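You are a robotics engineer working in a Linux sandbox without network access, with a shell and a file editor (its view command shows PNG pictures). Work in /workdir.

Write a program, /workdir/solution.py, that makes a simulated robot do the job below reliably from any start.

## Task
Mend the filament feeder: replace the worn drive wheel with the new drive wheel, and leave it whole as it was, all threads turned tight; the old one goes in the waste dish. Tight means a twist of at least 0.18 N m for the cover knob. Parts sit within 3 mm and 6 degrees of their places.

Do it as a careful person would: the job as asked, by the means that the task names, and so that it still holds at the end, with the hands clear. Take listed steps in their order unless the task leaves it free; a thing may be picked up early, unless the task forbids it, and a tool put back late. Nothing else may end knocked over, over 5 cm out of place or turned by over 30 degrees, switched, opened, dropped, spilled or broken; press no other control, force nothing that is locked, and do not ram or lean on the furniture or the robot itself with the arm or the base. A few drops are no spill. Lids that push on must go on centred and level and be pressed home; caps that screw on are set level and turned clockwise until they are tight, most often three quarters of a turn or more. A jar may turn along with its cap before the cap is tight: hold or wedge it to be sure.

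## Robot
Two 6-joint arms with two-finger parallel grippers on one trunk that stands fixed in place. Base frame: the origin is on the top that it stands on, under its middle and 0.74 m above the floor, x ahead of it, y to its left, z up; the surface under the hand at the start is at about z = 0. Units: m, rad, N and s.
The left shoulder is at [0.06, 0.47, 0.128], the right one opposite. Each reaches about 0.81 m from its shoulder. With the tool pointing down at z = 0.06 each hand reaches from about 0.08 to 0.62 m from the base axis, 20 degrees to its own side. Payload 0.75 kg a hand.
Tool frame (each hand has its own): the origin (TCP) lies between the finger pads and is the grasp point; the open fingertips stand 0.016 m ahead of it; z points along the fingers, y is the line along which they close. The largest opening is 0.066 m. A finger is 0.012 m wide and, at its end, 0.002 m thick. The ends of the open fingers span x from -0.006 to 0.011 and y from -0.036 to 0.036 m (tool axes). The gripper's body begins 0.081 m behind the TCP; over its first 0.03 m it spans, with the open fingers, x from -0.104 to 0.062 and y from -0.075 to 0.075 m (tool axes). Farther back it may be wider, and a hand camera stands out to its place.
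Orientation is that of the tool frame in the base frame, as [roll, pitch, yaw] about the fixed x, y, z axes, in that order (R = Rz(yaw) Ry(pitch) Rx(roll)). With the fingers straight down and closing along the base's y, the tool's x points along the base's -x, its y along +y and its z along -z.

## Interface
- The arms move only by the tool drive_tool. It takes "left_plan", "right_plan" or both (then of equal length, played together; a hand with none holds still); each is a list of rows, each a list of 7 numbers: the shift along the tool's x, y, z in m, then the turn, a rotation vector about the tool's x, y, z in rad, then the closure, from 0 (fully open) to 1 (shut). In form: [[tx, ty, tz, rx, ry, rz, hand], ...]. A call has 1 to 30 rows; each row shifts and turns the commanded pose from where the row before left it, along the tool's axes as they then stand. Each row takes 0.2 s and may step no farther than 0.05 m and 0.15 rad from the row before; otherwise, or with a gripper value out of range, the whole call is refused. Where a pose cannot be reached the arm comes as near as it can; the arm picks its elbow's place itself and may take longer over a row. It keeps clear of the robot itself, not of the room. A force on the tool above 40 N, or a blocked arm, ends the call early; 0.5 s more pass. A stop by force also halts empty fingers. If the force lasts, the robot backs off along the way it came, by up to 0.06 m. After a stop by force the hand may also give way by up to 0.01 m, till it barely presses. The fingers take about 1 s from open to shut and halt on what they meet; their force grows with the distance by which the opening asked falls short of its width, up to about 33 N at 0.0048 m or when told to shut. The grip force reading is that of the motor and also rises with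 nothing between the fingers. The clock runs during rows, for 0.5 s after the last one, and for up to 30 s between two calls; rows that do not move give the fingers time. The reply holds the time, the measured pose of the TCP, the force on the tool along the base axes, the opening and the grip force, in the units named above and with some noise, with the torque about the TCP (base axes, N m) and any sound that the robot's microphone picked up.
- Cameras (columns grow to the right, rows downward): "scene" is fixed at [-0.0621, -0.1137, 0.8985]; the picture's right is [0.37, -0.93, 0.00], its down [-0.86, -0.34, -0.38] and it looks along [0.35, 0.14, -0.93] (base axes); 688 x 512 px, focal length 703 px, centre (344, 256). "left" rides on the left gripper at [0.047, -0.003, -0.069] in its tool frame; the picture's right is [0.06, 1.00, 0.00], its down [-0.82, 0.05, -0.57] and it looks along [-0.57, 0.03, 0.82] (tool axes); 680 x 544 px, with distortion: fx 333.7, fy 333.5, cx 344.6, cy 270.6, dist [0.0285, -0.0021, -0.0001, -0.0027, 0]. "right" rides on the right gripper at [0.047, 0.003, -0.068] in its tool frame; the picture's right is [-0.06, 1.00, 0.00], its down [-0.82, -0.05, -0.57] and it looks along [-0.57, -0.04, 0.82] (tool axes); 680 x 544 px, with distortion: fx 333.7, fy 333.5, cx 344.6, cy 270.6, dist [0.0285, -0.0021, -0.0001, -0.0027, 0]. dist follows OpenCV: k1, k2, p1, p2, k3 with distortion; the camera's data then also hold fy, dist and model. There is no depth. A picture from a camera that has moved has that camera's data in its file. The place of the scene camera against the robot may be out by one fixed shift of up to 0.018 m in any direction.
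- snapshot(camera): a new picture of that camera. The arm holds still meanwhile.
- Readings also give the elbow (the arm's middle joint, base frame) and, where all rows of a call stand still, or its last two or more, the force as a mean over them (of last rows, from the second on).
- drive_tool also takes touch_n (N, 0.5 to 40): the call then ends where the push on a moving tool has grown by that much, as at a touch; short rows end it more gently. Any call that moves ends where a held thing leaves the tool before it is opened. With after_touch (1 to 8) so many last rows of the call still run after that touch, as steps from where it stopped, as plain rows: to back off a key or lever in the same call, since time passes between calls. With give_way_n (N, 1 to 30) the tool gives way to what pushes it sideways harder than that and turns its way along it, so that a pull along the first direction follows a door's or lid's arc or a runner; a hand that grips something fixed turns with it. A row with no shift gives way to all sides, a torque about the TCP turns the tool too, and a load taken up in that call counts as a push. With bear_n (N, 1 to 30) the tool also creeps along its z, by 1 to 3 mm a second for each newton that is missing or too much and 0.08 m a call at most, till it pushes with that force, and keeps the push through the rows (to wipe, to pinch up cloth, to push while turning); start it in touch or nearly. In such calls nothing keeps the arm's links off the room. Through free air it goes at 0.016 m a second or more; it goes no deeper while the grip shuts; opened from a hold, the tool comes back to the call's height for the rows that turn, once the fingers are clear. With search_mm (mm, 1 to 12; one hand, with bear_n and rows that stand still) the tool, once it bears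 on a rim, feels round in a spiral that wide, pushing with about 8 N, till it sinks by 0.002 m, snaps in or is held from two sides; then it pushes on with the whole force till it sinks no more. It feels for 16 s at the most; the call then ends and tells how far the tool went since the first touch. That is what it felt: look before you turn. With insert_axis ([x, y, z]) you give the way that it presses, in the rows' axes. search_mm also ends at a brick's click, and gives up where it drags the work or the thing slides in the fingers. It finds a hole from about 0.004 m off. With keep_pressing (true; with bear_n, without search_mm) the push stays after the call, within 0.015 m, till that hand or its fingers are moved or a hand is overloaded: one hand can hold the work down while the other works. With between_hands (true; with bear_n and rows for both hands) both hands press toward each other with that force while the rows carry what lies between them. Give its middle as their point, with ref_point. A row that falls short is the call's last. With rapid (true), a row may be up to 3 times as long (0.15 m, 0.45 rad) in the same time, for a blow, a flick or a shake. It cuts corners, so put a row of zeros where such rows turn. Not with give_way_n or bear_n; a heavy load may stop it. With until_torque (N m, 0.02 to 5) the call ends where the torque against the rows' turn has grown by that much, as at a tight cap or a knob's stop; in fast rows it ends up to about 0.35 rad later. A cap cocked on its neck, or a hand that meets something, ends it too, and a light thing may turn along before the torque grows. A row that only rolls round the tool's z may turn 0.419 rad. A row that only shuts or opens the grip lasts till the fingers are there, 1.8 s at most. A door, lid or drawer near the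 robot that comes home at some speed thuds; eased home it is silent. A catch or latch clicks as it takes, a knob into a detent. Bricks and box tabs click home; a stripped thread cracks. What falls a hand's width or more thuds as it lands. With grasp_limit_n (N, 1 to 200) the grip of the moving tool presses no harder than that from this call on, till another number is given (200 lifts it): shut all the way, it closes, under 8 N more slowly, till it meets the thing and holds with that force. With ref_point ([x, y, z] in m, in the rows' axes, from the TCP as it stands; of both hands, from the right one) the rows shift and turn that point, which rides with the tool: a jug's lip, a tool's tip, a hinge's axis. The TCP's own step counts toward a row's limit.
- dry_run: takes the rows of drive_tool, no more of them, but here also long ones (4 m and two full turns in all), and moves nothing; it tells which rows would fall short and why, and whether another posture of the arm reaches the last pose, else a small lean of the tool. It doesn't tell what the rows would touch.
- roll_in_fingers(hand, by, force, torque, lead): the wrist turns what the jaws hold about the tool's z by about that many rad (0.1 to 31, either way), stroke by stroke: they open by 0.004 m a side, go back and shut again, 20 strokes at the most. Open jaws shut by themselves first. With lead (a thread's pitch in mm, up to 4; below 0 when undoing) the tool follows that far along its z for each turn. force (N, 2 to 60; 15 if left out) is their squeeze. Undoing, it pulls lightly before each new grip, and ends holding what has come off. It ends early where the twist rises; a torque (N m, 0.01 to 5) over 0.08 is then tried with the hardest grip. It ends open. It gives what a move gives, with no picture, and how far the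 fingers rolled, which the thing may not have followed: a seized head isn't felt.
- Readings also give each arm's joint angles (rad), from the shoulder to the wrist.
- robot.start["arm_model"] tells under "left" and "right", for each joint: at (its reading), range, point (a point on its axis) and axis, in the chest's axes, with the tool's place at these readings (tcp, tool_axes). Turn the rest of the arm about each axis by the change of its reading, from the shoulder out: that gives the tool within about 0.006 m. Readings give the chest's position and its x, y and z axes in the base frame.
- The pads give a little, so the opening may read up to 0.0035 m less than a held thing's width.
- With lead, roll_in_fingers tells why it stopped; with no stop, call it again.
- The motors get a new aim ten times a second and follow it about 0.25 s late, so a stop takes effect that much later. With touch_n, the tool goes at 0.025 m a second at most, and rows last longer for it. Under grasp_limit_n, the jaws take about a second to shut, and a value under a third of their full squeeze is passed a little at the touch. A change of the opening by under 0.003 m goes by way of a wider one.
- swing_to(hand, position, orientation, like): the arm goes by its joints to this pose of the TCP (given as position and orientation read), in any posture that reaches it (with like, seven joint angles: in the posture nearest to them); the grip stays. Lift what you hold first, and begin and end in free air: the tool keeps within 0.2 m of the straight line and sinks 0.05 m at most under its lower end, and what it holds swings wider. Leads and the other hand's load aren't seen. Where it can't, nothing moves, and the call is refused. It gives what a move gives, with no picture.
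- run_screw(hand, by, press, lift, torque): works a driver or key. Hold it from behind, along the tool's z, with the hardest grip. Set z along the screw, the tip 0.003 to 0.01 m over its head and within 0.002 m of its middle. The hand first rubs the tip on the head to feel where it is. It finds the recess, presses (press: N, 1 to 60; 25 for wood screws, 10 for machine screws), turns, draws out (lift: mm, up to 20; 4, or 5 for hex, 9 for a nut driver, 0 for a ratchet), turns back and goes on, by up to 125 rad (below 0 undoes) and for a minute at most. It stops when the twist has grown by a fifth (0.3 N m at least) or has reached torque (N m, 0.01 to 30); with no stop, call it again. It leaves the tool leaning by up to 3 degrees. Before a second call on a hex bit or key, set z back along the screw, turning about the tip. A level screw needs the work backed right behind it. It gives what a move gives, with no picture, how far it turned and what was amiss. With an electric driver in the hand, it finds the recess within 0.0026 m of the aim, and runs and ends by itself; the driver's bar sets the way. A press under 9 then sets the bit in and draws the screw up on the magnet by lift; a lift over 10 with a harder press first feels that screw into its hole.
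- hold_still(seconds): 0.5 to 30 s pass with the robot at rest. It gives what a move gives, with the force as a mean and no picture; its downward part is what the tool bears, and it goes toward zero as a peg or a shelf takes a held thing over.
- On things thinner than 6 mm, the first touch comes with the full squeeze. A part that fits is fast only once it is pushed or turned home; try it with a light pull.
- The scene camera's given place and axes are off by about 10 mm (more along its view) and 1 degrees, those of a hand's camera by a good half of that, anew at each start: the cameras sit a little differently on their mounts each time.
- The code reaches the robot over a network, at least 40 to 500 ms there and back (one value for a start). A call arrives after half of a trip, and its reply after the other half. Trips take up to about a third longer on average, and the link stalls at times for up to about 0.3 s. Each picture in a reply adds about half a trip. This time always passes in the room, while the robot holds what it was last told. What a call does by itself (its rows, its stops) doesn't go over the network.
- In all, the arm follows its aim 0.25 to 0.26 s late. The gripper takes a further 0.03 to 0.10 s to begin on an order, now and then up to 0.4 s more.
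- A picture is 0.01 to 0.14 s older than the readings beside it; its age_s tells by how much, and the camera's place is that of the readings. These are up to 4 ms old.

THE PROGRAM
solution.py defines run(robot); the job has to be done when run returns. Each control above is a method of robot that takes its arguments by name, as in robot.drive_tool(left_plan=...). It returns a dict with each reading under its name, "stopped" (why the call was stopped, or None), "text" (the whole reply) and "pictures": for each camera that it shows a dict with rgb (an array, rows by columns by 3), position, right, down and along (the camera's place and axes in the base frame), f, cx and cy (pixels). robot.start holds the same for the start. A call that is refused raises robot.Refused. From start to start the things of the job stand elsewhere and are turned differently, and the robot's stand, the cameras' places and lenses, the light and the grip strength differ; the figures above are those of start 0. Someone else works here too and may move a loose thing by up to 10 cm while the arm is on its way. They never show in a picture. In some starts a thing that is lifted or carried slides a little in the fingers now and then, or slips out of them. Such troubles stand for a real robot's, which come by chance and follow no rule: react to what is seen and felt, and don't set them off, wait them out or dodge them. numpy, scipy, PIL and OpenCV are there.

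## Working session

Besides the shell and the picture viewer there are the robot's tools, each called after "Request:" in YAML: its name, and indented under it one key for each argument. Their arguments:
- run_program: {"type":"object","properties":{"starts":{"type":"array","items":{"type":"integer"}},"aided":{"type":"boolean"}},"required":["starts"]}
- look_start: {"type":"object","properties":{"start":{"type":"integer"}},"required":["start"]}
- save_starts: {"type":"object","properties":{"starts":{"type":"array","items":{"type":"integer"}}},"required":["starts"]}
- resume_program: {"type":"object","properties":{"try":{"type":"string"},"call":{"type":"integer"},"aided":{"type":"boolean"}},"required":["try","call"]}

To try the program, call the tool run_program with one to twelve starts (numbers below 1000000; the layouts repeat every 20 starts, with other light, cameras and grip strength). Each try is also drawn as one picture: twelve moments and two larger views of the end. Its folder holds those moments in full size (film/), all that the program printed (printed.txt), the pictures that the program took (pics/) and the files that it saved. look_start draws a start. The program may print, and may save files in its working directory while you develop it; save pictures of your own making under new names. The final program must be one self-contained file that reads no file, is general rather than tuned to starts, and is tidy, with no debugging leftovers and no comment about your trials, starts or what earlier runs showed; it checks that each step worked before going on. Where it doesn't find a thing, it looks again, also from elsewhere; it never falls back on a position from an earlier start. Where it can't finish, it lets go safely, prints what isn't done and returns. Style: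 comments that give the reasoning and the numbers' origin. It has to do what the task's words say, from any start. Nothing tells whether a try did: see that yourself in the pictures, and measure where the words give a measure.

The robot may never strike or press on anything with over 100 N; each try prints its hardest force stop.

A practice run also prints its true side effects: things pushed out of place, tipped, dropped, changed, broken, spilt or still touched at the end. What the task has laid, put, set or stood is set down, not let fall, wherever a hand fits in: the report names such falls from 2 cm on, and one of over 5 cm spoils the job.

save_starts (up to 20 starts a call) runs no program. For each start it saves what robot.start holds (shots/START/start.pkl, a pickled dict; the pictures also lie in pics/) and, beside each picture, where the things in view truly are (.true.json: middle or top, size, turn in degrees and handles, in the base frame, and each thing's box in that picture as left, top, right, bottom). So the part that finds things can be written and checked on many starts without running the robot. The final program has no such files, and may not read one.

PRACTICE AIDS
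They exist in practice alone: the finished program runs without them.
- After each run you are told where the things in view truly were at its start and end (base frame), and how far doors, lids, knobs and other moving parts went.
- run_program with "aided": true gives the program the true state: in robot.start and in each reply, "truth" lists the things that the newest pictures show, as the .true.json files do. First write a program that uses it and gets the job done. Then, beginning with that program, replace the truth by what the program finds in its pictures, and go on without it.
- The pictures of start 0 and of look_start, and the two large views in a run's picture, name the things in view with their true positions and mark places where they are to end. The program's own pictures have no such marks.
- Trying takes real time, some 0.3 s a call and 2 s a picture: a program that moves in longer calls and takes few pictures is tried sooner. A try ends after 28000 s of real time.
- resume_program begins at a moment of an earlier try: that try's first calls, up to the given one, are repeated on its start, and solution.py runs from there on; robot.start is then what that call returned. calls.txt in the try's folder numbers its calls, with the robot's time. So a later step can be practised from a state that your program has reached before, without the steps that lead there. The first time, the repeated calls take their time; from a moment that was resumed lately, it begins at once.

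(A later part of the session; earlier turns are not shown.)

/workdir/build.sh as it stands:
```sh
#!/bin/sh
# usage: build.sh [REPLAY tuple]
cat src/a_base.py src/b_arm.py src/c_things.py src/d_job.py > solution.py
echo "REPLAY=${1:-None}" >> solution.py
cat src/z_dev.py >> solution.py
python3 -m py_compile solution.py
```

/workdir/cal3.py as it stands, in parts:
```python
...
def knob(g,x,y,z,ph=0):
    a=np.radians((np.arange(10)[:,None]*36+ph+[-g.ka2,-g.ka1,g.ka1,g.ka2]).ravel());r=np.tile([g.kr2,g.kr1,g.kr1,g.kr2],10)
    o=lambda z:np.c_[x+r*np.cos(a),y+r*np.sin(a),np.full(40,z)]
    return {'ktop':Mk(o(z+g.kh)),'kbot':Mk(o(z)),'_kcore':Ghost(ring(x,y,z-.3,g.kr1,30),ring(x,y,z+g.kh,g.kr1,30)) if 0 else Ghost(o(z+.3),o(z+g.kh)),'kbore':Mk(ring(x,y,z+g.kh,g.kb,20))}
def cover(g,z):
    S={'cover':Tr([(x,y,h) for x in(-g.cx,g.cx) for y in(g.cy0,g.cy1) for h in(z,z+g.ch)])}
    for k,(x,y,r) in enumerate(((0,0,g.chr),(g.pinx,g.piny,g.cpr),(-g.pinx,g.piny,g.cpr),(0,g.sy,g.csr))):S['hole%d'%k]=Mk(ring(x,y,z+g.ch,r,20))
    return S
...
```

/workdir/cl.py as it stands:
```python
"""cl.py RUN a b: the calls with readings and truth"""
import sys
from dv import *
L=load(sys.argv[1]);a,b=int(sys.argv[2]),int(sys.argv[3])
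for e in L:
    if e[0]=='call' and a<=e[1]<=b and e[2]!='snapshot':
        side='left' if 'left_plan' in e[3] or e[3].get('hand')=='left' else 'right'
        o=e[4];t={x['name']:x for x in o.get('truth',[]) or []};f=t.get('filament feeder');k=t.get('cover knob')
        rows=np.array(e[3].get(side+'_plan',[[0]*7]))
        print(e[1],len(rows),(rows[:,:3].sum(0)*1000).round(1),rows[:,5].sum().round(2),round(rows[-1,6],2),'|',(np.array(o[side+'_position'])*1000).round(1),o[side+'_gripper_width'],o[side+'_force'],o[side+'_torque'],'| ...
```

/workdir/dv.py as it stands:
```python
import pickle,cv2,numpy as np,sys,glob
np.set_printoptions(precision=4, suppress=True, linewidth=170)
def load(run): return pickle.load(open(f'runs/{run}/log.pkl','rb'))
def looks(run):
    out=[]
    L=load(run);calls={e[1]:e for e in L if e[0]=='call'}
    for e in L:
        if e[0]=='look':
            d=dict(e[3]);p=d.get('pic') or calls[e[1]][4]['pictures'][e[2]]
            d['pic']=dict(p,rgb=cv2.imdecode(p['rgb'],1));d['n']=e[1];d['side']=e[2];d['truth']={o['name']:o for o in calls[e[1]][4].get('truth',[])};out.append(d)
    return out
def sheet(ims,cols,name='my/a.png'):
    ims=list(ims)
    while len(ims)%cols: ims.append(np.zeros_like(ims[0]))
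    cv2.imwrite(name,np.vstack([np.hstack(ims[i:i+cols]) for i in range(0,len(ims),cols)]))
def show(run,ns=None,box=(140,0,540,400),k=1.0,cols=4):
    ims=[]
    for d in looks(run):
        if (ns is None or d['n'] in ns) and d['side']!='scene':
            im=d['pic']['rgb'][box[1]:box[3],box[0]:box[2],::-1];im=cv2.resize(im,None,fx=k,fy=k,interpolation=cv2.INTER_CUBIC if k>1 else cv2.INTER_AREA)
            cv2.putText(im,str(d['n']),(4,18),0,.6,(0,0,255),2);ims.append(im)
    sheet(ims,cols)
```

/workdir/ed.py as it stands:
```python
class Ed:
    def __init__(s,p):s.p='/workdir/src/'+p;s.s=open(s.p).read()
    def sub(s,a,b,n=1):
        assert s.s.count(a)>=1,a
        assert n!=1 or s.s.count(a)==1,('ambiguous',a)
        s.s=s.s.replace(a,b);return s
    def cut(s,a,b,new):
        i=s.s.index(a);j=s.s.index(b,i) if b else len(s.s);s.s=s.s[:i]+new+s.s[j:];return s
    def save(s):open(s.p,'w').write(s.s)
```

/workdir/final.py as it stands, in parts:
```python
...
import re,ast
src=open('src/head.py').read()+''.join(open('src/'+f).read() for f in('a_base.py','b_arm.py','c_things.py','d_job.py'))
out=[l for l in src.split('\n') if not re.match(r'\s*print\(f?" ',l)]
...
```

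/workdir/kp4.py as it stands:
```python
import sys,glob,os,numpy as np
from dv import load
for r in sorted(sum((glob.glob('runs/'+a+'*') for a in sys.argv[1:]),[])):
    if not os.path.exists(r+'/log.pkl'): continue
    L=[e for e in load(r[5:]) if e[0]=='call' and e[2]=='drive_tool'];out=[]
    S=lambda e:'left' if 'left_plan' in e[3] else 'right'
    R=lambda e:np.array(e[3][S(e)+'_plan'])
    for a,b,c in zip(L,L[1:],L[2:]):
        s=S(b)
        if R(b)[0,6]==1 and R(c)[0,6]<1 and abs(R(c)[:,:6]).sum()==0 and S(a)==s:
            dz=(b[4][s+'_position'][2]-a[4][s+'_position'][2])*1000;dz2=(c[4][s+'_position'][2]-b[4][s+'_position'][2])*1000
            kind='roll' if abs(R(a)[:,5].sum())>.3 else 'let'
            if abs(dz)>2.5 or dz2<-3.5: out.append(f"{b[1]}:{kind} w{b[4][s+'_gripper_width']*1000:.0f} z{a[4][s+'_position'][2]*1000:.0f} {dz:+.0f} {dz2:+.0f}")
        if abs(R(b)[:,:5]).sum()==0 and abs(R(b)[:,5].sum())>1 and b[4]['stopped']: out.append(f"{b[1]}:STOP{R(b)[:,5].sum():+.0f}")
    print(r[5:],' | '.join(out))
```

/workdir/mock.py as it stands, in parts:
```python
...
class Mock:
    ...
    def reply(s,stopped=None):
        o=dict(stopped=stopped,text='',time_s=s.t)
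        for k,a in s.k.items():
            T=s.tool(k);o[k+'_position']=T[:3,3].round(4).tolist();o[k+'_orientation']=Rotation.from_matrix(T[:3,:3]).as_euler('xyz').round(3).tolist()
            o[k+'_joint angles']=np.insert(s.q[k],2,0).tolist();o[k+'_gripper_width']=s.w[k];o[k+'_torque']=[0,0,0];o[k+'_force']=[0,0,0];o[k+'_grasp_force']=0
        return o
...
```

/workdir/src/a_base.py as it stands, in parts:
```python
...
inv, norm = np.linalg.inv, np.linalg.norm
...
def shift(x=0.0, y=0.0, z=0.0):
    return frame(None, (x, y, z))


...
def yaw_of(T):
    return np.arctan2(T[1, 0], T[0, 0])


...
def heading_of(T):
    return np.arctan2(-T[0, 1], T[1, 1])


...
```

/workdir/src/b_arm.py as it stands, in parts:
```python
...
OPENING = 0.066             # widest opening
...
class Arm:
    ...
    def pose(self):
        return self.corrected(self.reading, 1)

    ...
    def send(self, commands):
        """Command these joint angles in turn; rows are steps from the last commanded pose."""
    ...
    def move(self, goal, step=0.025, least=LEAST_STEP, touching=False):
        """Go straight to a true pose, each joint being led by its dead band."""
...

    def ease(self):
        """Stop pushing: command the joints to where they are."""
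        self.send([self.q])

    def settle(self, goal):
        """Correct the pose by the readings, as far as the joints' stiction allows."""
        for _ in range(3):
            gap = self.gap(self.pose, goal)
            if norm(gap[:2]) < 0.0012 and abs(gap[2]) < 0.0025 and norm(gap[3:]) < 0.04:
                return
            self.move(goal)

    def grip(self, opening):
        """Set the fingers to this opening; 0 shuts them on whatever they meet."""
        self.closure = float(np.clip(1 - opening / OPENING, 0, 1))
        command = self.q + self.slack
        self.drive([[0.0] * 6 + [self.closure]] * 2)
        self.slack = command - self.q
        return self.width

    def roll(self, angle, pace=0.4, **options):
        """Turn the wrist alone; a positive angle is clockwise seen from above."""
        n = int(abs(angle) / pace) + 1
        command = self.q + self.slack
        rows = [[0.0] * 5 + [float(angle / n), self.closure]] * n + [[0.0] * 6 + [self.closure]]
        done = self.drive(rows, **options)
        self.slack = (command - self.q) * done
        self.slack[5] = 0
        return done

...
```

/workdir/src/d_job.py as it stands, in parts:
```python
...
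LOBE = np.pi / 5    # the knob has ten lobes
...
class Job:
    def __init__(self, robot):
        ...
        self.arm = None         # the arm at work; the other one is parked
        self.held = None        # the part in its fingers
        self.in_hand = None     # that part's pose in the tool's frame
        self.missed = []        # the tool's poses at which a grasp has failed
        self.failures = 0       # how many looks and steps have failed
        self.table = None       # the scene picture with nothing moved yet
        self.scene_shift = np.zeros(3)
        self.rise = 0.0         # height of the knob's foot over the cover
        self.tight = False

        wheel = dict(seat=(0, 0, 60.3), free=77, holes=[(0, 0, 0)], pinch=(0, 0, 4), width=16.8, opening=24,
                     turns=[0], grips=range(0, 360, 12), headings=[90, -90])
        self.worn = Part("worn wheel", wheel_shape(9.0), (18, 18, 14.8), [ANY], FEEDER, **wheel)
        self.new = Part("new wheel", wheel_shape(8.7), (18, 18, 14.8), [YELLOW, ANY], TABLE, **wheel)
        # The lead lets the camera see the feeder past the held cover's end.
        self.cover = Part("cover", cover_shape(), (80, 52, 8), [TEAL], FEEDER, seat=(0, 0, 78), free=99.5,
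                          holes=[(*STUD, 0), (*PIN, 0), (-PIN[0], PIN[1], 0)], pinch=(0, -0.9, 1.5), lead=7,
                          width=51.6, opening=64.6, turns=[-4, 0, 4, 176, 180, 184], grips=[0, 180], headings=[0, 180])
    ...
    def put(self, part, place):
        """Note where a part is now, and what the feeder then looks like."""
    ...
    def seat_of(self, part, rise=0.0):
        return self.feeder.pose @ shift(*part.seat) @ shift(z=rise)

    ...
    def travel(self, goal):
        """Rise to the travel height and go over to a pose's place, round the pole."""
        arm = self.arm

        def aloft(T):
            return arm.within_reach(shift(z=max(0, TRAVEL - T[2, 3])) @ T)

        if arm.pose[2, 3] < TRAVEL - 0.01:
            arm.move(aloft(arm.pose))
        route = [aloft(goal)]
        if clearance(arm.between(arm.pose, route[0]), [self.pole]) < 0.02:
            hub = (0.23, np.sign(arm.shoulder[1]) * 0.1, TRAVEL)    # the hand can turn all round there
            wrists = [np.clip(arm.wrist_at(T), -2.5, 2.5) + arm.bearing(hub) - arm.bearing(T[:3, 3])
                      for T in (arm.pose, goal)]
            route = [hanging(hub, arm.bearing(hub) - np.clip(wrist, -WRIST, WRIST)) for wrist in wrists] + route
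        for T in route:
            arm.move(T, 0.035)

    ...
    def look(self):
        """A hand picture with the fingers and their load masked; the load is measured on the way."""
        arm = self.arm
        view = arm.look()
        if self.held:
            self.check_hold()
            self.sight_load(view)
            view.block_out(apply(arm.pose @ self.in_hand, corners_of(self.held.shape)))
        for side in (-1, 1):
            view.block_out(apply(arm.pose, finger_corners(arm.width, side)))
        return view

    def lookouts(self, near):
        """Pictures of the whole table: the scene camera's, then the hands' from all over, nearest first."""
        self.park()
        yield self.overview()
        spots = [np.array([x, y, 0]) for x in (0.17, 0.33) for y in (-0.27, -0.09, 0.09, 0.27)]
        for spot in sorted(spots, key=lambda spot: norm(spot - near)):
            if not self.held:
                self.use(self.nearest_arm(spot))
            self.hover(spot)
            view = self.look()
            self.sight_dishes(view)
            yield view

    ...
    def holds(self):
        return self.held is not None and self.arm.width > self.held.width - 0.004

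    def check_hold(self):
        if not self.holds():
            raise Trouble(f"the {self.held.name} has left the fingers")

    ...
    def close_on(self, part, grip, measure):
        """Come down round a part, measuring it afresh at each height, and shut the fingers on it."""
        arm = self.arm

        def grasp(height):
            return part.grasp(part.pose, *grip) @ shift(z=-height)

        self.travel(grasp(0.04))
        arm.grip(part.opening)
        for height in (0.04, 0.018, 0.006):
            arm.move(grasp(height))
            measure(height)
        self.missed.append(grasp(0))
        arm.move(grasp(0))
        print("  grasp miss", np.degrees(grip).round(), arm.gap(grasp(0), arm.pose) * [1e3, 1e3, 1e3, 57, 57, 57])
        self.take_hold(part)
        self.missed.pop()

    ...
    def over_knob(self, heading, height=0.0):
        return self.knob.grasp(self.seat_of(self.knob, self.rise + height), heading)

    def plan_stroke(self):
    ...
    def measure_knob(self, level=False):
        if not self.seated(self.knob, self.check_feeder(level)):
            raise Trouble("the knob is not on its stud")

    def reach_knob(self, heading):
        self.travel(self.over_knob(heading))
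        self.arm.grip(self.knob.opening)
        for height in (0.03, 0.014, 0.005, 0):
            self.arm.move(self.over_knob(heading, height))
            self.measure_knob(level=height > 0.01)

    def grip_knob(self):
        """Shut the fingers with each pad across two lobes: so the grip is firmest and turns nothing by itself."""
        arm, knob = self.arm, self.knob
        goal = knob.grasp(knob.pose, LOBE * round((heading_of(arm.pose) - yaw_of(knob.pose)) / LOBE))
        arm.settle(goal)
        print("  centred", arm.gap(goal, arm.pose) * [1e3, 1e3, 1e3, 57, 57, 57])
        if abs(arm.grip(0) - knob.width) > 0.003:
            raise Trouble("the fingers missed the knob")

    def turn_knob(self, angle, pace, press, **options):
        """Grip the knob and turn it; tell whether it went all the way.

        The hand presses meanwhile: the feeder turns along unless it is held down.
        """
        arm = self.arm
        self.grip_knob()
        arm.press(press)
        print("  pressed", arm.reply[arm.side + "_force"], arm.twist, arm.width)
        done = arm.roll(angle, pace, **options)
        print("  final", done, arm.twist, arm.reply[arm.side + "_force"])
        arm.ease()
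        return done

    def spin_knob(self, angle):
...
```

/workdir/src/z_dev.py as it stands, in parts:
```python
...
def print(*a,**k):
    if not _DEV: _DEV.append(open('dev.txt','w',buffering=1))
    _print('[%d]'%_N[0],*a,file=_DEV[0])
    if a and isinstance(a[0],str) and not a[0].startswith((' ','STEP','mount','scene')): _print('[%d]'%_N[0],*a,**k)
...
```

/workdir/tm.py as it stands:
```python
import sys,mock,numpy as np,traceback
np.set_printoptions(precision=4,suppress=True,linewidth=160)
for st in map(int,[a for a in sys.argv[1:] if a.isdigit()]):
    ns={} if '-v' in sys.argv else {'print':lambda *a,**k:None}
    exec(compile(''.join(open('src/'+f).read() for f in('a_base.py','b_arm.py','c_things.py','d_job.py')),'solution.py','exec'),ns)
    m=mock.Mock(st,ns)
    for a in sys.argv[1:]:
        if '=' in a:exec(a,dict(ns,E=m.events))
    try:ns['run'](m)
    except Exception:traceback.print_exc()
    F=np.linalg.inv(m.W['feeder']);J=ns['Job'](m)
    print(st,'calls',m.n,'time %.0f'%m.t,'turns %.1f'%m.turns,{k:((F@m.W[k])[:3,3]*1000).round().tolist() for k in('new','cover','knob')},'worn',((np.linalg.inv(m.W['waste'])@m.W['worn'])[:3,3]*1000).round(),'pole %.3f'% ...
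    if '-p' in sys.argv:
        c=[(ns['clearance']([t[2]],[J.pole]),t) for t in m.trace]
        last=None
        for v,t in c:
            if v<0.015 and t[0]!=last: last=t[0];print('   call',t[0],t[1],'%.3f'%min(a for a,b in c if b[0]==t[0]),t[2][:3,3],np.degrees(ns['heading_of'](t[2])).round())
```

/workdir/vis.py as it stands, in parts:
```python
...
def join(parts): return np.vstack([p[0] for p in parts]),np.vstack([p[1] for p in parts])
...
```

```bash
cd /workdir; cp -r src old/src_11; grep -n "ease()" src/*.py; python3 - <<'E'
from ed import Ed
b=Ed('b_arm.py')
b.cut('''    def ease(self):''','''    def settle(self, goal):''','')
b.sub('''        for _ in range(3):
            gap = self.gap(self.pose, goal)''','''        for _ in range(6):
            gap = self.gap(self.pose, goal)''')
b.sub('''    def roll(self, angle''','''    def release(self, opening):
        """Open, and stop pushing at the same time: else the hand would sink, or lift what it still holds."""
        self.closure = float(np.clip(1 - opening / OPENING, 0, 1))
        self.send([self.q])

    def roll(self, angle''')
b.save()
d=Ed('d_job.py')
d.sub('''        arm = self.arm
        arm.ease()
        self.check_hold()
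        part.pose = arm.pose @ self.in_hand
''','''        self.check_hold()
        part.pose = self.arm.pose @ self.in_hand
''')
d.sub('''        arm.grip(part.opening)
        self.put(part, place)
''','''        self.arm.release(part.opening)
        self.put(part, place)
''')
d.sub('''        return self.knob.grasp(self.seat_of(self.knob, self.rise + height), heading)
''','''        """The hand's pose round the knob. When that is down it stays higher, lest a fingertip catch the cover."""
        return self.knob.grasp(self.seat_of(self.knob, max(self.rise, 0.002) + height), heading)
''')
d.sub('''        goal = knob.grasp(knob.pose, LOBE * round((heading_of(arm.pose) - yaw_of(knob.pose)) / LOBE))
''','''        heading = yaw_of(knob.pose) + LOBE * round((heading_of(arm.pose) - yaw_of(knob.pose)) / LOBE)
        goal = self.over_knob(heading - yaw_of(self.feeder.pose))
''')
d.sub('''        done = arm.roll(angle, pace, **options)
        print("  final", done, arm.twist, arm.reply[arm.side + "_force"])
        arm.ease()
        return done
''','''        done = arm.roll(angle, pace, **options)
        print("  final", done, arm.twist, arm.reply[arm.side + "_force"])
        return done
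''')
d.sub('''        arm.grip(self.knob.opening)
        if lobes''','''        arm.release(self.knob.opening)
        print("  released", (arm.pose[2, 3] - self.over_knob(heading)[2, 3]) * 1000, arm.width)
        if (sunk := self.over_knob(heading)[2, 3] - arm.pose[2, 3]) > 0.003:
            arm.move(shift(z=sunk) @ arm.pose)
        if lobes''')
d.sub('''        if not self.held:
            arm.ease()
            if arm.closure == 1:
                arm.grip(arm.width + 0.01)
''','''        if not self.held and arm.closure == 1:
            arm.release(arm.width + 0.01)
''')
d.save()
E
grep -n "ease()" src/*.py; ./build.sh; python3 tm.py 3 8 19 2>&1 | tail -5; cat final.py
```

```text
src/d_job.py:592:        arm.ease()
src/d_job.py:726:        arm.ease()
src/d_job.py:847:            arm.ease()
3 calls 425 time 625 turns 6.0 {'new': [1.0, -0.0, 60.0], 'cover': [0.0, -0.0, 78.0], 'knob': [0.0, -20.0, 86.0]} worn [4. 0. 4.] pole 0.019 []
8 calls 577 time 811 turns 6.0 {'new': [1.0, -1.0, 60.0], 'cover': [2.0, -1.0, 78.0], 'knob': [0.0, -20.0, 86.0]} worn [2. 2. 4.] pole 0.001 []
19 calls 480 time 694 turns 6.0 {'new': [0.0, -0.0, 60.0], 'cover': [-0.0, -0.0, 78.0], 'knob': [-0.0, -20.0, 86.0]} worn [ 2. -0.  4.] pole 0.038 []
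"""builds the finished solution.py: no dev prints, no logger"""
import re,ast
src=open('src/head.py').read()+''.join(open('src/'+f).read() for f in('a_base.py','b_arm.py','c_things.py','d_job.py'))
out=[l for l in src.split('\n') if not re.match(r'\s*print\(f?" ',l)]
txt='\n'.join(out)
ast.parse(txt)
open('solution.py','w').write(txt)
for i,l in enumerate(out,1):
    if len(l)>120: print('long',i,len(l))
    if 'print' in l: print(i,l.strip())
print(len(out),'lines')
```

Request:
run_program:
  starts: [659,619,648,668,671,678,677,664,673,666,662,665]
  aided: true

```text
start 659: the program ran to its end; ended at 820 s after 512 calls; force stops 0; side effects: none; picture: runs/047_start659/film.png
truly, at the start (base frame, m): filament feeder middle [0.367, -0.028, 0.05], turned 122.0 degrees; new drive wheel middle [0.289, 0.228, 0.014], turned -78.0 degrees; feeder cover middle [0.368, -0.028, 0.082], turned 122.0 degrees; cover knob middle [0.385, -0.017, 0.092], turned 122.0 degrees; worn drive wheel middle [0.367, -0.028, 0.068], turned 122.0 degrees; waste top [0.3, -0.206, 0.004], turned 82.0 degrees; spares dish middle [0.3, 0.188, 0.007], turned 64.0 degrees; waste dish middle [0.3, -0.206, 0.011], turned 82.0 degrees
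truly, at the end (base frame, m): filament feeder middle [0.369, -0.026, 0.05], turned 121.0 degrees; new drive wheel middle [0.369, -0.026, 0.068], turned 141.0 degrees; feeder cover middle [0.369, -0.025, 0.082], turned 120.0 degrees; cover knob middle [0.386, -0.016, 0.092], turned 47.0 degrees; worn drive wheel middle [0.303, -0.202, 0.012], turned 86.0 degrees; waste top [0.3, -0.206, 0.004], turned 82.0 degrees; waste dish middle [0.3, -0.206, 0.011], turned 82.0 degrees; green wiping cloth middle [0.394, -0.732, 0.023], its own corners [[0.433, -0.837, 0.002], [0.429, -0.749, 0.001], [0.329, -0.653, 0.001], [0.422, -0.778, 0.024]], 18% lying open; spares dish middle [0.3, 0.188, 0.007], turned 64.0 degrees; cloth tray middle [0.112, -0.725, 0.013], turned 90.0 degrees
[230] Trouble: the new wheel is not where it was.
[512] Done.

start 619: the program ran to its end; ended at 742 s after 517 calls; force stops 0; side effects: none; picture: runs/047_start619/film.png
truly, at the start (base frame, m): filament feeder middle [0.367, -0.028, 0.05], turned 122.0 degrees; new drive wheel middle [0.289, 0.228, 0.014], turned -78.0 degrees; feeder cover middle [0.368, -0.028, 0.082], turned 122.0 degrees; cover knob middle [0.385, -0.017, 0.092], turned 122.0 degrees; worn drive wheel middle [0.367, -0.028, 0.068], turned 122.0 degrees; waste top [0.3, -0.206, 0.004], turned 82.0 degrees; waste dish middle [0.3, -0.206, 0.011], turned 82.0 degrees; spares dish middle [0.3, 0.188, 0.007], turned 64.0 degrees
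truly, at the end (base frame, m): filament feeder middle [0.371, -0.028, 0.05], turned 125.0 degrees; new drive wheel middle [0.371, -0.027, 0.068], turned 168.0 degrees; feeder cover middle [0.372, -0.027, 0.082], turned 125.0 degrees; cover knob middle [0.387, -0.016, 0.092], turned 21.0 degrees; worn drive wheel middle [0.302, -0.199, 0.012], turned 176.0 degrees; waste top [0.302, -0.204, 0.004], turned 82.0 degrees; waste dish middle [0.302, -0.204, 0.011], turned 82.0 degrees; green wiping cloth middle [0.394, -0.732, 0.023], its own corners [[0.433, -0.837, 0.002], [0.429, -0.749, 0.001], [0.329, -0.653, 0.001], [0.422, -0.778, 0.024]], 18% lying open; spares dish middle [0.3, 0.188, 0.007], turned 64.0 degrees
[517] Done.

start 648: the program ran to its end; ended at 1108 s after 585 calls; force stops 0; side effects: none; picture: runs/047_start648/film.png
truly, at the start (base frame, m): filament feeder middle [0.145, 0.0, 0.05], turned -55.0 degrees; new drive wheel middle [0.079, -0.213, 0.008], turned -143.0 degrees; feeder cover middle [0.144, 0.0, 0.082], turned -55.0 degrees; cover knob middle [0.128, -0.012, 0.092], turned -55.0 degrees; waste top [0.141, 0.213, 0.004], turned -89.0 degrees; waste dish middle [0.141, 0.213, 0.011], turned -89.0 degrees; spares dish middle [0.212, -0.3, 0.007], turned -83.0 degrees
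truly, at the end (base frame, m): filament feeder middle [0.132, 0.004, 0.05], turned -68.0 degrees; new drive wheel middle [0.132, 0.005, 0.068], turned 162.0 degrees; feeder cover middle [0.131, 0.005, 0.082], turned -68.0 degrees; cover knob middle [0.113, -0.003, 0.092], turned -180.0 degrees; worn drive wheel middle [0.143, 0.206, 0.012], turned -88.0 degrees; waste top [0.141, 0.212, 0.004], turned -89.0 degrees; spares dish middle [0.212, -0.3, 0.007], turned -83.0 degrees; cloth tray middle [0.388, 0.675, 0.013], turned -90.0 degrees; waste dish middle [0.141, 0.212, 0.011], turned -89.0 degrees
[585] Done.

start 668: the program ran to its end; ended at 818 s after 573 calls; force stops 0; side effects: none; picture: runs/047_start668/film.png
truly, at the start (base frame, m): filament feeder middle [0.145, 0.0, 0.05], turned -54.0 degrees; new drive wheel middle [0.079, -0.213, 0.008], turned -143.0 degrees; feeder cover middle [0.144, 0.0, 0.082], turned -54.0 degrees; cover knob middle [0.128, -0.012, 0.092], turned -54.0 degrees; worn drive wheel middle [0.145, 0.0, 0.068], turned -54.0 degrees; waste top [0.141, 0.213, 0.004], turned -89.0 degrees; spares dish middle [0.212, -0.3, 0.007], turned -83.0 degrees; waste dish middle [0.141, 0.213, 0.011], turned -89.0 degrees
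truly, at the end (base frame, m): filament feeder middle [0.139, 0.0, 0.05], turned -50.0 degrees; new drive wheel middle [0.139, -0.001, 0.068], turned 175.0 degrees; feeder cover middle [0.139, -0.001, 0.082], turned -51.0 degrees; cover knob middle [0.123, -0.013, 0.092], turned 59.0 degrees; worn drive wheel middle [0.146, 0.211, 0.012], turned -88.0 degrees; waste top [0.141, 0.213, 0.004], turned -89.0 degrees; spares dish middle [0.212, -0.3, 0.007], turned -83.0 degrees; waste dish middle [0.141, 0.213, 0.011], turned -89.0 degrees
[573] Done.

start 671: the program ran to its end; ended at 709 s after 476 calls; force stops 0; side effects: none; picture: runs/047_start671/film.png
truly, at the start (base frame, m): filament feeder middle [0.326, 0.031, 0.05], turned -50.0 degrees; new drive wheel middle [0.29, -0.163, 0.008], turned 20.0 degrees; feeder cover middle [0.325, 0.03, 0.082], turned -50.0 degrees; cover knob middle [0.31, 0.017, 0.092], turned -50.0 degrees; worn drive wheel middle [0.326, 0.031, 0.068], turned -50.0 degrees; waste top [0.13, 0.172, 0.004], turned -78.0 degrees; waste dish middle [0.13, 0.172, 0.011], turned -78.0 degrees; spares dish middle [0.174, -0.294, 0.007], turned -112.0 degrees
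truly, at the end (base frame, m): filament feeder middle [0.325, 0.028, 0.05], turned -48.0 degrees; new drive wheel middle [0.325, 0.028, 0.068], turned -5.0 degrees; feeder cover middle [0.325, 0.027, 0.082], turned -48.0 degrees; cover knob middle [0.31, 0.014, 0.092], turned 46.0 degrees; worn drive wheel middle [0.131, 0.169, 0.012], turned 102.0 degrees; waste top [0.131, 0.167, 0.004], turned -78.0 degrees; spares dish middle [0.174, -0.294, 0.007], turned -112.0 degrees; waste dish middle [0.131, 0.167, 0.011], turned -78.0 degrees
[476] Done.

start 678: the program ran to its end; ended at 686 s after 460 calls; force stops 0; side effects: none; picture: runs/047_start678/film.png
truly, at the start (base frame, m): filament feeder middle [0.308, -0.013, 0.05], turned 108.0 degrees; new drive wheel middle [0.28, 0.18, 0.014], turned 58.0 degrees; feeder cover middle [0.309, -0.012, 0.082], turned 108.0 degrees; cover knob middle [0.328, -0.007, 0.092], turned 108.0 degrees; worn drive wheel middle [0.308, -0.013, 0.068], turned 108.0 degrees; waste top [0.261, -0.168, 0.004], turned 88.0 degrees; spares dish middle [0.298, 0.14, 0.007], turned 102.0 degrees; waste dish middle [0.261, -0.168, 0.011], turned 88.0 degrees
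truly, at the end (base frame, m): filament feeder middle [0.314, -0.013, 0.05], turned 113.0 degrees; new drive wheel middle [0.314, -0.013, 0.068], turned -22.0 degrees; feeder cover middle [0.315, -0.012, 0.082], turned 113.0 degrees; cover knob middle [0.333, -0.005, 0.092], turned -101.0 degrees; worn drive wheel middle [0.262, -0.163, 0.012], turned 90.0 degrees; waste top [0.261, -0.168, 0.004], turned 88.0 degrees; waste dish middle [0.261, -0.168, 0.011], turned 88.0 degrees; spares dish middle [0.298, 0.14, 0.007], turned 102.0 degrees
[460] Done.

start 677: the program ran to its end; ended at 803 s after 483 calls; force stops 0; side effects: none; picture: runs/047_start677/film.png
truly, at the start (base frame, m): filament feeder middle [0.136, -0.071, 0.05], turned 72.0 degrees; new drive wheel middle [0.137, 0.093, 0.008], turned 44.0 degrees; feeder cover middle [0.137, -0.072, 0.082], turned 72.0 degrees; cover knob middle [0.155, -0.078, 0.092], turned 72.0 degrees; worn drive wheel middle [0.136, -0.071, 0.068], turned 72.0 degrees; waste top [0.258, -0.227, 0.004], turned 103.0 degrees; spares dish middle [0.259, 0.185, 0.007], turned 118.0 degrees; waste dish middle [0.258, -0.227, 0.011], turned 103.0 degrees
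truly, at the end (base frame, m): filament feeder middle [0.152, -0.067, 0.05], turned 84.0 degrees; new drive wheel middle [0.152, -0.067, 0.068], turned -74.0 degrees; feeder cover middle [0.153, -0.066, 0.082], turned 84.0 degrees; cover knob middle [0.172, -0.069, 0.092], turned 26.0 degrees; worn drive wheel middle [0.259, -0.222, 0.012], turned 89.0 degrees; waste top [0.258, -0.229, 0.004], turned 103.0 degrees; waste dish middle [0.258, -0.229, 0.011], turned 103.0 degrees; spares dish middle [0.259, 0.185, 0.007], turned 118.0 degrees
[483] Done.

start 664: the program ran to its end; ended at 671 s after 441 calls; force stops 0; side effects: none; picture: runs/047_start664/film.png
truly, at the start (base frame, m): filament feeder middle [0.148, 0.016, 0.05], turned 72.0 degrees; new drive wheel middle [0.15, -0.103, 0.008], turned 180.0 degrees; feeder cover middle [0.149, 0.015, 0.082], turned 72.0 degrees; cover knob middle [0.167, 0.009, 0.092], turned 72.0 degrees; worn drive wheel middle [0.148, 0.016, 0.068], turned 72.0 degrees; waste top [0.199, -0.28, 0.004], turned 56.0 degrees; waste dish middle [0.199, -0.28, 0.011], turned 56.0 degrees; spares dish middle [0.144, 0.183, 0.007], turned 62.0 degrees
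truly, at the end (base frame, m): filament feeder middle [0.151, 0.015, 0.05], turned 69.0 degrees; new drive wheel middle [0.151, 0.015, 0.068], turned 135.0 degrees; feeder cover middle [0.151, 0.015, 0.082], turned 69.0 degrees; cover knob middle [0.17, 0.008, 0.092], turned -3.0 degrees; worn drive wheel middle [0.201, -0.27, 0.012], turned -121.0 degrees; waste top [0.199, -0.279, 0.004], turned 56.0 degrees; waste dish middle [0.199, -0.279, 0.011], turned 56.0 degrees; spares dish middle [0.144, 0.183, 0.007], turned 62.0 degrees
[441] Done.

start 673: the program ran to its end; ended at 784 s after 478 calls; force stops 0; side effects: none; picture: runs/047_start673/film.png
truly, at the start (base frame, m): filament feeder middle [0.36, -0.088, 0.05], turned 72.0 degrees; new drive wheel middle [0.128, 0.223, 0.008], turned 152.0 degrees; feeder cover middle [0.361, -0.088, 0.082], turned 72.0 degrees; cover knob middle [0.379, -0.094, 0.092], turned 72.0 degrees; worn drive wheel middle [0.36, -0.088, 0.068], turned 72.0 degrees; waste top [0.247, -0.253, 0.004], turned 68.0 degrees; spares dish middle [0.276, 0.187, 0.007], turned 73.0 degrees; waste dish middle [0.247, -0.253, 0.011], turned 68.0 degrees
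truly, at the end (base frame, m): filament feeder middle [0.363, -0.089, 0.05], turned 72.0 degrees; new drive wheel middle [0.363, -0.089, 0.068], turned 37.0 degrees; feeder cover middle [0.364, -0.089, 0.082], turned 72.0 degrees; cover knob middle [0.382, -0.095, 0.092], turned -168.0 degrees; worn drive wheel middle [0.248, -0.25, 0.012], turned -140.0 degrees; waste top [0.247, -0.253, 0.004], turned 68.0 degrees; waste dish middle [0.247, -0.253, 0.011], turned 68.0 degrees; spares dish middle [0.276, 0.187, 0.007], turned 73.0 degrees
[478] Done.

start 666: the program ran to its end; ended at 718 s after 483 calls; force stops 0; side effects: none; picture: runs/047_start666/film.png
truly, at the start (base frame, m): filament feeder middle [0.356, -0.095, 0.05], turned 88.0 degrees; new drive wheel middle [0.234, 0.176, 0.008], turned 68.0 degrees; feeder cover middle [0.357, -0.095, 0.082], turned 88.0 degrees; cover knob middle [0.376, -0.096, 0.092], turned 88.0 degrees; worn drive wheel middle [0.356, -0.095, 0.068], turned 88.0 degrees; waste top [0.308, -0.247, 0.004], turned 54.0 degrees; spares dish middle [0.356, 0.165, 0.007], turned 109.0 degrees; waste dish middle [0.308, -0.247, 0.011], turned 54.0 degrees
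truly, at the end (base frame, m): filament feeder middle [0.362, -0.098, 0.05], turned 94.0 degrees; new drive wheel middle [0.362, -0.098, 0.068], turned 112.0 degrees; feeder cover middle [0.363, -0.098, 0.082], turned 94.0 degrees; cover knob middle [0.383, -0.097, 0.092], turned -108.0 degrees; worn drive wheel middle [0.313, -0.245, 0.012], turned 56.0 degrees; waste top [0.309, -0.247, 0.004], turned 54.0 degrees; waste dish middle [0.309, -0.247, 0.011], turned 54.0 degrees; spares dish middle [0.356, 0.165, 0.007], turned 109.0 degrees
[483] Done.

start 662: the program ran to its end; ended at 888 s after 469 calls; force stops 0; side effects: none; picture: runs/047_start662/film.png
truly, at the start (base frame, m): filament feeder middle [0.209, -0.031, 0.05], turned 59.0 degrees; new drive wheel middle [0.064, 0.184, 0.008], turned 18.0 degrees; feeder cover middle [0.21, -0.031, 0.082], turned 59.0 degrees; cover knob middle [0.226, -0.042, 0.092], turned 59.0 degrees; worn drive wheel middle [0.209, -0.031, 0.068], turned 59.0 degrees; waste top [0.192, -0.23, 0.004], turned 87.0 degrees; waste dish middle [0.192, -0.23, 0.011], turned 87.0 degrees; spares dish middle [0.213, 0.242, 0.007], turned 97.0 degrees
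truly, at the end (base frame, m): filament feeder middle [0.211, -0.034, 0.05], turned 56.0 degrees; new drive wheel middle [0.211, -0.035, 0.068], turned 75.0 degrees; feeder cover middle [0.212, -0.036, 0.082], turned 55.0 degrees; cover knob middle [0.228, -0.046, 0.092], turned -137.0 degrees; worn drive wheel middle [0.193, -0.231, 0.012], turned -91.0 degrees; waste top [0.193, -0.229, 0.004], turned 87.0 degrees; spares dish middle [0.213, 0.242, 0.007], turned 97.0 degrees; waste dish middle [0.193, -0.229, 0.011], turned 87.0 degrees
[314] Trouble: the knob is not where it was.
[469] Done.

start 665: the program ran to its end; ended at 829 s after 447 calls; force stops 0; side effects: none; picture: runs/047_start665/film.png
truly, at the start (base frame, m): filament feeder middle [0.173, 0.004, 0.05], turned -46.0 degrees; new drive wheel middle [0.289, 0.028, 0.008], turned -51.0 degrees; feeder cover middle [0.172, 0.003, 0.082], turned -46.0 degrees; cover knob middle [0.158, -0.01, 0.092], turned -46.0 degrees; worn drive wheel middle [0.173, 0.004, 0.068], turned -46.0 degrees; waste top [0.226, 0.223, 0.004], turned -111.0 degrees; waste dish middle [0.226, 0.223, 0.011], turned -111.0 degrees; spares dish middle [0.197, -0.247, 0.007], turned -53.0 degrees
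truly, at the end (base frame, m): filament feeder middle [0.171, 0.005, 0.05], turned -47.0 degrees; new drive wheel middle [0.171, 0.005, 0.068], turned 59.0 degrees; feeder cover middle [0.17, 0.005, 0.082], turned -47.0 degrees; cover knob middle [0.156, -0.009, 0.092], turned -108.0 degrees; worn drive wheel middle [0.225, 0.217, 0.012], turned -115.0 degrees; waste top [0.225, 0.219, 0.004], turned -111.0 degrees; spares dish middle [0.197, -0.247, 0.007], turned -53.0 degrees; waste dish middle [0.225, 0.219, 0.011], turned -111.0 degrees
[447] Done.
```

```bash
cd /workdir; python3 fd2.py 047; python3 kp4.py 047; cat > fd3.py <<'E'
"""feeder drift summed by kind of call"""
import sys,glob,numpy as np,os
from dv import load
for r in sorted(sum((glob.glob('runs/'+a+'*') for a in sys.argv[1:]),[])):
    if not os.path.exists(r+'/log.pkl'): continue
    L=load(r[5:]);last=None;S={};prev=0
    for e in L:
        if e[0]!='call': continue
        kind=e[2]
        if kind=='drive_tool':
            rows=np.array(e[3].get('left_plan',e[3].get('right_plan')))
            if 'bear_n' in e[3]: kind='bear'
            elif abs(rows[:,:5]).sum()==0 and abs(rows[:,5].sum())>0:
                kind='back' if rows[0,6]<1 else 'un' if rows[0,5]<0 else 'tight' if rows[0,5]<0.03 else 'scr'
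            elif abs(rows[:,:6]).sum()==0: kind='grip'
            elif prev==1 and rows[0,6]<1: kind='release'
            else: kind='mv' if rows[0,6]==1 else 'free'
            prev=rows[0,6]
        f=next((t for t in e[4].get('truth',[]) or [] if t['name']=='filament feeder'),None)
        if f:
            p=np.r_[np.array(f.get('centre',f.get('middle')))[:2]*1000,f['yaw']]
            if last is not None: S[kind]=S.get(kind,0)+p-last
            last=p
    print(r[5:],' '.join(f"{k}{v.round().astype(int)}" for k,v in S.items() if abs(v).max()>1.5))
E
python3 fd3.py 045 046 047; for s in 648 677 619 659; do grep released runs/047_start$s/dev.txt | awk '{printf "%.1f/%.0f ", $3, $4*1000}'; echo; done
```

```text
047_start619 
047_start648 
047_start659 
047_start662 
047_start664 
047_start665 
047_start666 
047_start668 
047_start671 
047_start673 
047_start677 
047_start678 
047_start619 412:STOP+3 | 499:STOP+3
047_start648 568:STOP+2
047_start659 495:STOP+3
047_start662 449:STOP+3
047_start664 424:STOP+3
047_start665 428:STOP+3
047_start666 467:STOP+3
047_start668 554:STOP+2
047_start671 457:STOP+3
047_start673 460:STOP+3
047_start677 462:STOP+3
047_start678 442:STOP+3
045_start602 grip[4 1 3]
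045_start604 grip[3 1 2] mv[-1  0  2]
045_start619 grip[3 0 0] mv[-2  0 -1] scr[ 1 -1 -3]
045_start623 grip[3 1 0] scr[1 0 2]
045_start625 grip[0 0 2] scr[-1  0 -2]
045_start628 grip[-1 -2  0] bear[-10   0  -6]
045_start629 grip[ 6 -3  5] mv[ 2 -1 -1] scr[ 2 -1 -1]
045_start631 grip[-2 -4  2] mv[ 0 -2  0] bear[-2  1 -2] scr[-2  0 -1]
045_start633 grip[ 1 -2 -5] mv[ 1 -2  0]
045_start637 grip[3 3 3] mv[ 0 -3 -1]
045_start639 grip[3 0 0] scr[ 0 -6 -3]
045_start659 un[  47    5 -251]
046_start619 grip[-2  0  0] mv[5 0 2]
046_start639 grip[ 2 -1 -2] mv[-2  0  0] un[0 0 3] scr[ 0 -1 -2]
046_start640 scr[ 4 -1 -5]
046_start644 grip[3 0 0]
046_start648 free[-7 -5  0] grip[-1 -1  2] back[9 5 3]
046_start651 grip[ 0 -3 -1] mv[-2  2  0] scr[-2  0 -2]
046_start653 grip[ 2 -3 -2] mv[ 0 -1 -2]
046_start657 grip[10  2  7]
046_start658 grip[4 0 2]
046_start659 scr[ 2 -2  0]
046_start679 
046_start699 grip[2 0 2] mv[1 0 2] scr[ 0  0 -2]
047_start619 grip[4 1 1] mv[ 1 -1  2]
047_start648 un[ 0 -2  0] scr[-13   5 -14]
047_start659 scr[ 1  2 -2]
047_start662 grip[ 0 -3 -3] mv[2 1 0]
047_start664 
047_start665 grip[ 1  2 -1] mv[-3 -1  1]
047_start666 grip[ 4 -2  3]
047_start668 grip[-6  0  4]
047_start671 
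047_start673 
047_start677 grip[12  4  8] mv[2 1 2]
047_start678 grip[3 0 1] scr[2 0 4]
-4.5/39 -0.3/38 0.1/38 -1.6/39 -2.3/38 -0.3/39 0.4/38 2.5/39 1.8/38 0.9/38 1.7/39 0.8/38 -1.0/39 -2.2/38 -0.3/39 -0.4/39 -1.5/38 -1.6/39 -3.4/38 -0.2/39 1.1/38 0.0/38 2.2/39 1.1/39 6.2/39 -1.8/38 -0.1/39 0.8/38 -3.0/39 -1.3/39 -1.8/38 3.6/39 -1.9/38 -0.5/39 1.2/39 1.7/38 -0.6/39 1.6/38 0.7/39 2.2/39 2.4/38 1.3/39 -0.2/38 -1.3/39 -1.8/38 -2.2/38 
0.2/38 1.0/38 1.0/38 2.2/38 -1.4/38 0.1/38 0.2/38 -0.5/38 0.2/38 0.4/38 0.9/38 1.7/38 1.8/39 1.6/39 -1.8/39 -0.6/39 -0.5/39 -0.8/39 0.7/39 -2.3/39 0.5/39 -0.8/39 -0.5/38 -0.2/38 -0.6/38 0.4/38 -3.8/39 -2.9/38 
0.2/38 7.5/39 -0.3/39 -1.4/39 3.6/39 -0.4/39 5.0/39 -3.7/39 0.1/39 0.0/39 2.2/39 3.2/39 3.1/39 -1.2/39 1.9/39 -0.5/38 6.4/38 -10.6/38 -2.4/38 -3.7/38 0.9/38 -1.4/38 1.7/38 -0.9/38 3.6/38 0.5/38 1.6/38 -2.3/38 2.4/38 -2.0/38 -3.5/38 
-4.1/38 -3.8/39 0.7/39 1.9/39 5.2/39 -1.5/39 -3.4/39 -0.1/39 6.9/39 4.0/39 4.5/39 -3.1/39 3.7/39 0.4/39 4.9/38 -1.5/38 -1.5/38 -2.8/38 0.3/38 1.5/38 2.3/38 -6.7/38 -1.6/38 -1.3/38 -2.1/38 -1.4/38 1.1/38 1.2/38 -2.6/38 
```

```bash
cd /workdir; python3 cl.py 047_start619 396 424; awk -F'[][]' '$2>=385 && $2<=425' runs/047_start619/dev.txt | grep -v feeder | cut -c1-150; grep -h centred runs/047_start6[15]9/dev.txt | tr -d '[]' | awk '{printf "%s ", $5}'
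```

```text
396 9 [0. 0. 0.] -3.14 0.42 | [384.5 -11.4 114. ] 0.0383 [5.2, 7.5, 0.6] [-0.19, 0.16, -0.02] | ([0.37, -0.028, 0.05], 125.0) -122.0 
398 2 [0. 0. 0.] 0.0 1.0 | [383.8 -12.1 115.4] 0.0252 [-11.2, -15.2, -5.0] [0.28, -0.22, -0.01] | ([0.37, -0.028, 0.05], 125.0) -122.0 
399 2 [0.  0.9 5.6] 0.0 1.0 | [383.8 -12.1 115.3] 0.0252 [-0.5, 0.5, 1.8] [0.03, -0.01, 0.0] | ([0.37, -0.028, 0.05], 125.0) -122.0 
400 30 [0. 0. 0.] 3.14 1.0 | [385.4 -13.7 115. ] 0.0252 [-11.0, -16.2, 0.4] [-0.04, -0.13, 0.03] | ([0.37, -0.028, 0.05], 125.0) 60.0 
401 2 [-2.1  0.4 -8.8] 0.0 0.42 | [385.1 -13.  118.3] 0.0383 [0.9, 2.1, -0.1] [-0.15, 0.16, -0.01] | ([0.37, -0.028, 0.05], 125.0) 60.0 
402 9 [0. 0. 0.] -3.14 0.42 | [385.8 -13.5 120.5] 0.0383 [-0.4, -0.1, -0.9] [-0.01, 0.08, -0.01] | ([0.37, -0.028, 0.05], 125.0) 60.0 
404 2 [-2.  -1.5 12.3] -0.05 0.42 | [387.  -11.2 115.1] 0.0383 [-11.0, -14.9, -4.0] [0.09, -0.14, -0.01] | ([0.37, -0.028, 0.05], 125.0) 60.0 
405 2 [ -0.8   3.3 -14.3] 0.0 0.42 | [383.1 -15.  107.5] 0.0383 [7.3, 9.2, -1.5] [-0.04, -0.07, -0.04] | ([0.37, -0.028, 0.05], 125.0) 60.0 
406 2 [ 0.5 -3.7 13.6] -0.0 0.42 | [386.1 -12.3 115.4] 0.0383 [-9.5, -15.5, -4.3] [0.17, -0.02, -0.04] | ([0.37, -0.028, 0.05], 125.0) 60.0 
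407 2 [-1.8  2.   7.3] -0.0 0.42 | [384.7 -12.2 108.8] 0.0383 [2.8, 1.9, 2.6] [-0.03, -0.04, -0.05] | ([0.37, -0.028, 0.05], 125.0) 60.0 
408 2 [  2.7  -3.1 -27.8] 0.01 0.42 | [387.3 -10.3 118.2] 0.0383 [7.7, 11.8, 2.1] [-0.2, 0.12, 0.01] | ([0.37, -0.028, 0.05], 125.0) 60.0 
409 2 [-1.8  7.6 31.2] 0.0 0.42 | [383.5 -15.2 101.9] 0.0383 [4.8, 5.1, 3.2] [-0.14, 0.19, 0.04] | ([0.37, -0.028, 0.05], 125.0) 60.0 
410 2 [0. 0. 0.] 0.0 1.0 | [384.1 -14.5 101.5] 0.0252 [6.0, 7.9, 5.4] [-0.33, 0.24, -0.04] | ([0.369, -0.029, 0.05], 125.0) 60.0 
411 2 [ 1.  -2.4 -2.9] 0.01 1.0 | [385.5 -13.8 100.8] 0.0252 [10.2, 13.5, 9.3] [-0.57, 0.33, 0.04] | ([0.37, -0.028, 0.05], 125.0) 60.0 
412 9 [0. 0. 0.] 3.14 1.0 | [385.6 -14.1 101. ] 0.0252 [-5.2, -6.7, -5.4] [-0.25, -0.03, -0.04] | ([0.37, -0.028, 0.05], 125.0) 58.0 ): the torque grew by 
413 2 [ 0.  0. -0.] 0.0 0.42 | [385.7 -14.  101.1] 0.038 [-4.6, -6.7, -2.4] [0.08, -0.11, 0.01] | ([0.37, -0.028, 0.05], 125.0) 59.0 
414 2 [-0.  -0.2 -1.8] -0.02 0.42 | [386.2 -14.2 109.2] 0.038 [-11.1, -15.6, -4.0] [0.22, -0.1, -0.02] | ([0.37, -0.028, 0.05], 125.0) 59.0 
416 2 [ -3.2   0.3 -19.7] -0.03 0.42 | [384.  -11.8 109.7] 0.038 [9.8, 13.3, 1.5] [-0.23, 0.09, -0.04] | ([0.37, -0.028, 0.05], 125.0) 59.0 
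417 2 [ 4.  -0.1 -1.5] 0.01 0.42 | [384.4 -11.9 110.6] 0.038 [13.3, 17.5, 2.4] [-0.16, 0.17, -0.02] | ([0.37, -0.028, 0.05], 125.0) 59.0 
418 2 [ 1.4 -0.1  8.9] 0.0 0.42 | [386.6 -13.1 111.9] 0.038 [-0.4, -0.2, -2.7] [0.01, -0.06, 0.06] | ([0.37, -0.028, 0.05], 125.0) 59.0 
419 2 [-4.4  0.5  8.3] -0.01 0.42 | [385.6 -12.2 110.8] 0.038 [1.6, 0.8, 2.0] [0.02, 0.06, 0.0] | ([0.37, -0.028, 0.05], 125.0) 59.0 
420 2 [0. 0. 0.] 0.0 1.0 | [385.2 -12.8 110.7] 0.0252 [-4.2, -8.9, -0.1] [0.36, -0.13, -0.04] | ([0.37, -0.028, 0.05], 125.0) 59.0 
421 2 [1.4 1.4 0.4] 0.0 1.0 | [385.  -13.  110.6] 0.0252 [8.2, 13.8, 10.7] [-0.39, 0.19, -0.07] | ([0.37, -0.028, 0.05], 125.0) 59.0 
422 30 [0. 0. 0.] 3.14 1.0 | [384.4 -12.6 109.9] 0.0252 [4.4, 7.4, 4.9] [-0.05, 0.19, 0.07] | ([0.37, -0.028, 0.05], 125.0) -119.0 
423 2 [ 0.8  0.3 -8.4] 0.0 0.42 | [383.6 -12.6 108.8] 0.0383 [9.4, 12.9, 3.0] [-0.19, 0.09, 0.04] | ([0.37, -0.028, 0.05], 125.0) -119.0 
424 9 [0. 0. 0.] -3.14 0.42 | [383.9 -12.6 111. ] 0.0383 [2.1, 3.3, 1.0] [-0.03, -0.02, -0.04] | ([0.37, -0.028, 0.05], 125.0) -119.0 
[385]   seated knob 1.00 [-0.64  0.44  6.12] [-0.63  0.39] 9.5
[387]   seated knob 0.96 [-0.58  0.42  6.41] [0.   0.37] 9.4
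[389]   seated knob 0.97 [-0.53  0.48  6.35] [-0.09  0.38] 9.5
[391]   seated knob 0.98 [-0.4   0.39  6.32] [0.01 0.4 ] 9.7
[391]   centred [ 0.75 -0.43 -0.35  0.24 -0.32  2.11]
[393]   pressed [8.1, 11.7, 10.5] 0.0 0.0252
[394]   final True 0.06 [-2.7, -1.6, 0.2]
[395]   released -0.4530640195611474 0.0383
[397]   seated knob 0.98 [-0.29  0.49  5.86] [-0.06  0.4 ] 12.2
[397]   centred [-0.83  0.52  2.07  0.79 -0.11 -0.44]
[399]   pressed [-0.5, 0.5, 1.8] 0.0 0.0252
[400]   final True 0.03 [-11.0, -16.2, 0.4]
[401]   released 6.373238322919736 0.0383
[403]   seated knob 0.93 [-0.    0.51  4.83] [-0.16  0.28] 14.0
[409]   centred [-1.99 -2.85 -9.75 -1.01  0.89 -0.03]
[411]   pressed [10.2, 13.5, 9.3] 0.04 0.0252
[412]    > stopped in row 2 (right hand): the torque grew by the amount asked; the commanded pose is now the measured one
[412]   final False -0.04 [-5.2, -6.7, -5.4]
[413]   released -10.551693715424415 0.038
[415]   seated knob 0.98 [0.51 0.37 5.22] [-0.2  0.5] 12.8
[419]   centred [ 0.35  0.6  -0.37  0.23 -0.15  0.17]
[421]   pressed [8.2, 13.8, 10.7] -0.07 0.0252
[422]   final True 0.07 [4.4, 7.4, 4.9]
[423]   released -2.371061434832067 0.0383
[425]   seated knob 0.95 [0.43 0.63 4.86] [-0.04  0.32] 14.9
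-0.67 1.99 1.69 1.87 0.83 0.38 1.3 1.54 -1.05 0.33 0.42 -0.85 1.59 -0.99 0.86 0.86 -0.35 2.07 -9.75 -0.37 -0.19 2.22 0.81 2.39 -1.43 -0.33 2.49 -0.71 -1.55 2.29 -0.5 -2.32 -0.16 0.8 0.39 1.88 1.23 -1.47 -2.43 -1.96 1.69 0.07 1.8 0.91 2.28 -1.52 -0.83 0.52 -0.12 -0.19 -0.38 0.64 0.98 2.01 -0.02 1.77 -0.25 -0.3 -1.09 0.84 1.77 -1.47 
```

```bash
cd /workdir; cp -r src old/src_12; python3 - <<'E'
from ed import Ed
b=Ed('b_arm.py')
b.cut('''    def settle(self, goal):''','''    def grip(self, opening):''','''    def settle(self, goal):
        """Correct the pose by the readings, as far as the joints' stiction allows.

        The height comes last: far out, a step toward the shoulder may upset it by three times as much.
        """
        for _ in range(3):
            gap = self.gap(self.pose, goal)
            if norm(gap[:2]) > 0.0012 or norm(gap[3:]) > 0.04:
                self.move(goal)
        for _ in range(3):
            if abs(rise := goal[2, 3] - self.pose[2, 3]) > 0.0025:
                self.move(shift(z=rise) @ self.pose)

''')
b.save()
d=Ed('d_job.py')
d.sub('''        self.tight = False
''','''        self.stud = None        # where the knob stood when the hand came to it
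        self.tight = False
''')
d.sub('''            self.measure_knob(level=height > 0.01)
''','''            self.measure_knob(level=height > 0.01)
        self.stud = self.knob.pose[:2, 3]
''')
d.sub('''        goal = self.over_knob(heading - yaw_of(self.feeder.pose))
''','''        # A hand that is slightly off centre walks the feeder away grip by grip, so it aims a little back.
        back = np.clip(0.2 * (self.stud - knob.pose[:2, 3]), -0.0012, 0.0012)
        goal = shift(*back) @ self.over_knob(heading - yaw_of(self.feeder.pose))
''')
d.save()
E
./build.sh; python3 tm.py 3 8 19 2>&1 | tail -5
```

```text
3 calls 451 time 650 turns 6.0 {'new': [-1.0, -0.0, 60.0], 'cover': [-0.0, 0.0, 78.0], 'knob': [0.0, -20.0, 86.0]} worn [ 3. -0.  4.] pole 0.019 []
8 calls 554 time 776 turns 6.0 {'new': [0.0, -1.0, 60.0], 'cover': [0.0, -0.0, 78.0], 'knob': [0.0, -20.0, 86.0]} worn [-0. -2.  4.] pole 0.001 []
19 calls 480 time 693 turns 6.0 {'new': [0.0, 0.0, 60.0], 'cover': [0.0, -1.0, 78.0], 'knob': [-0.0, -20.0, 86.0]} worn [1. 2. 4.] pole 0.038 []
```

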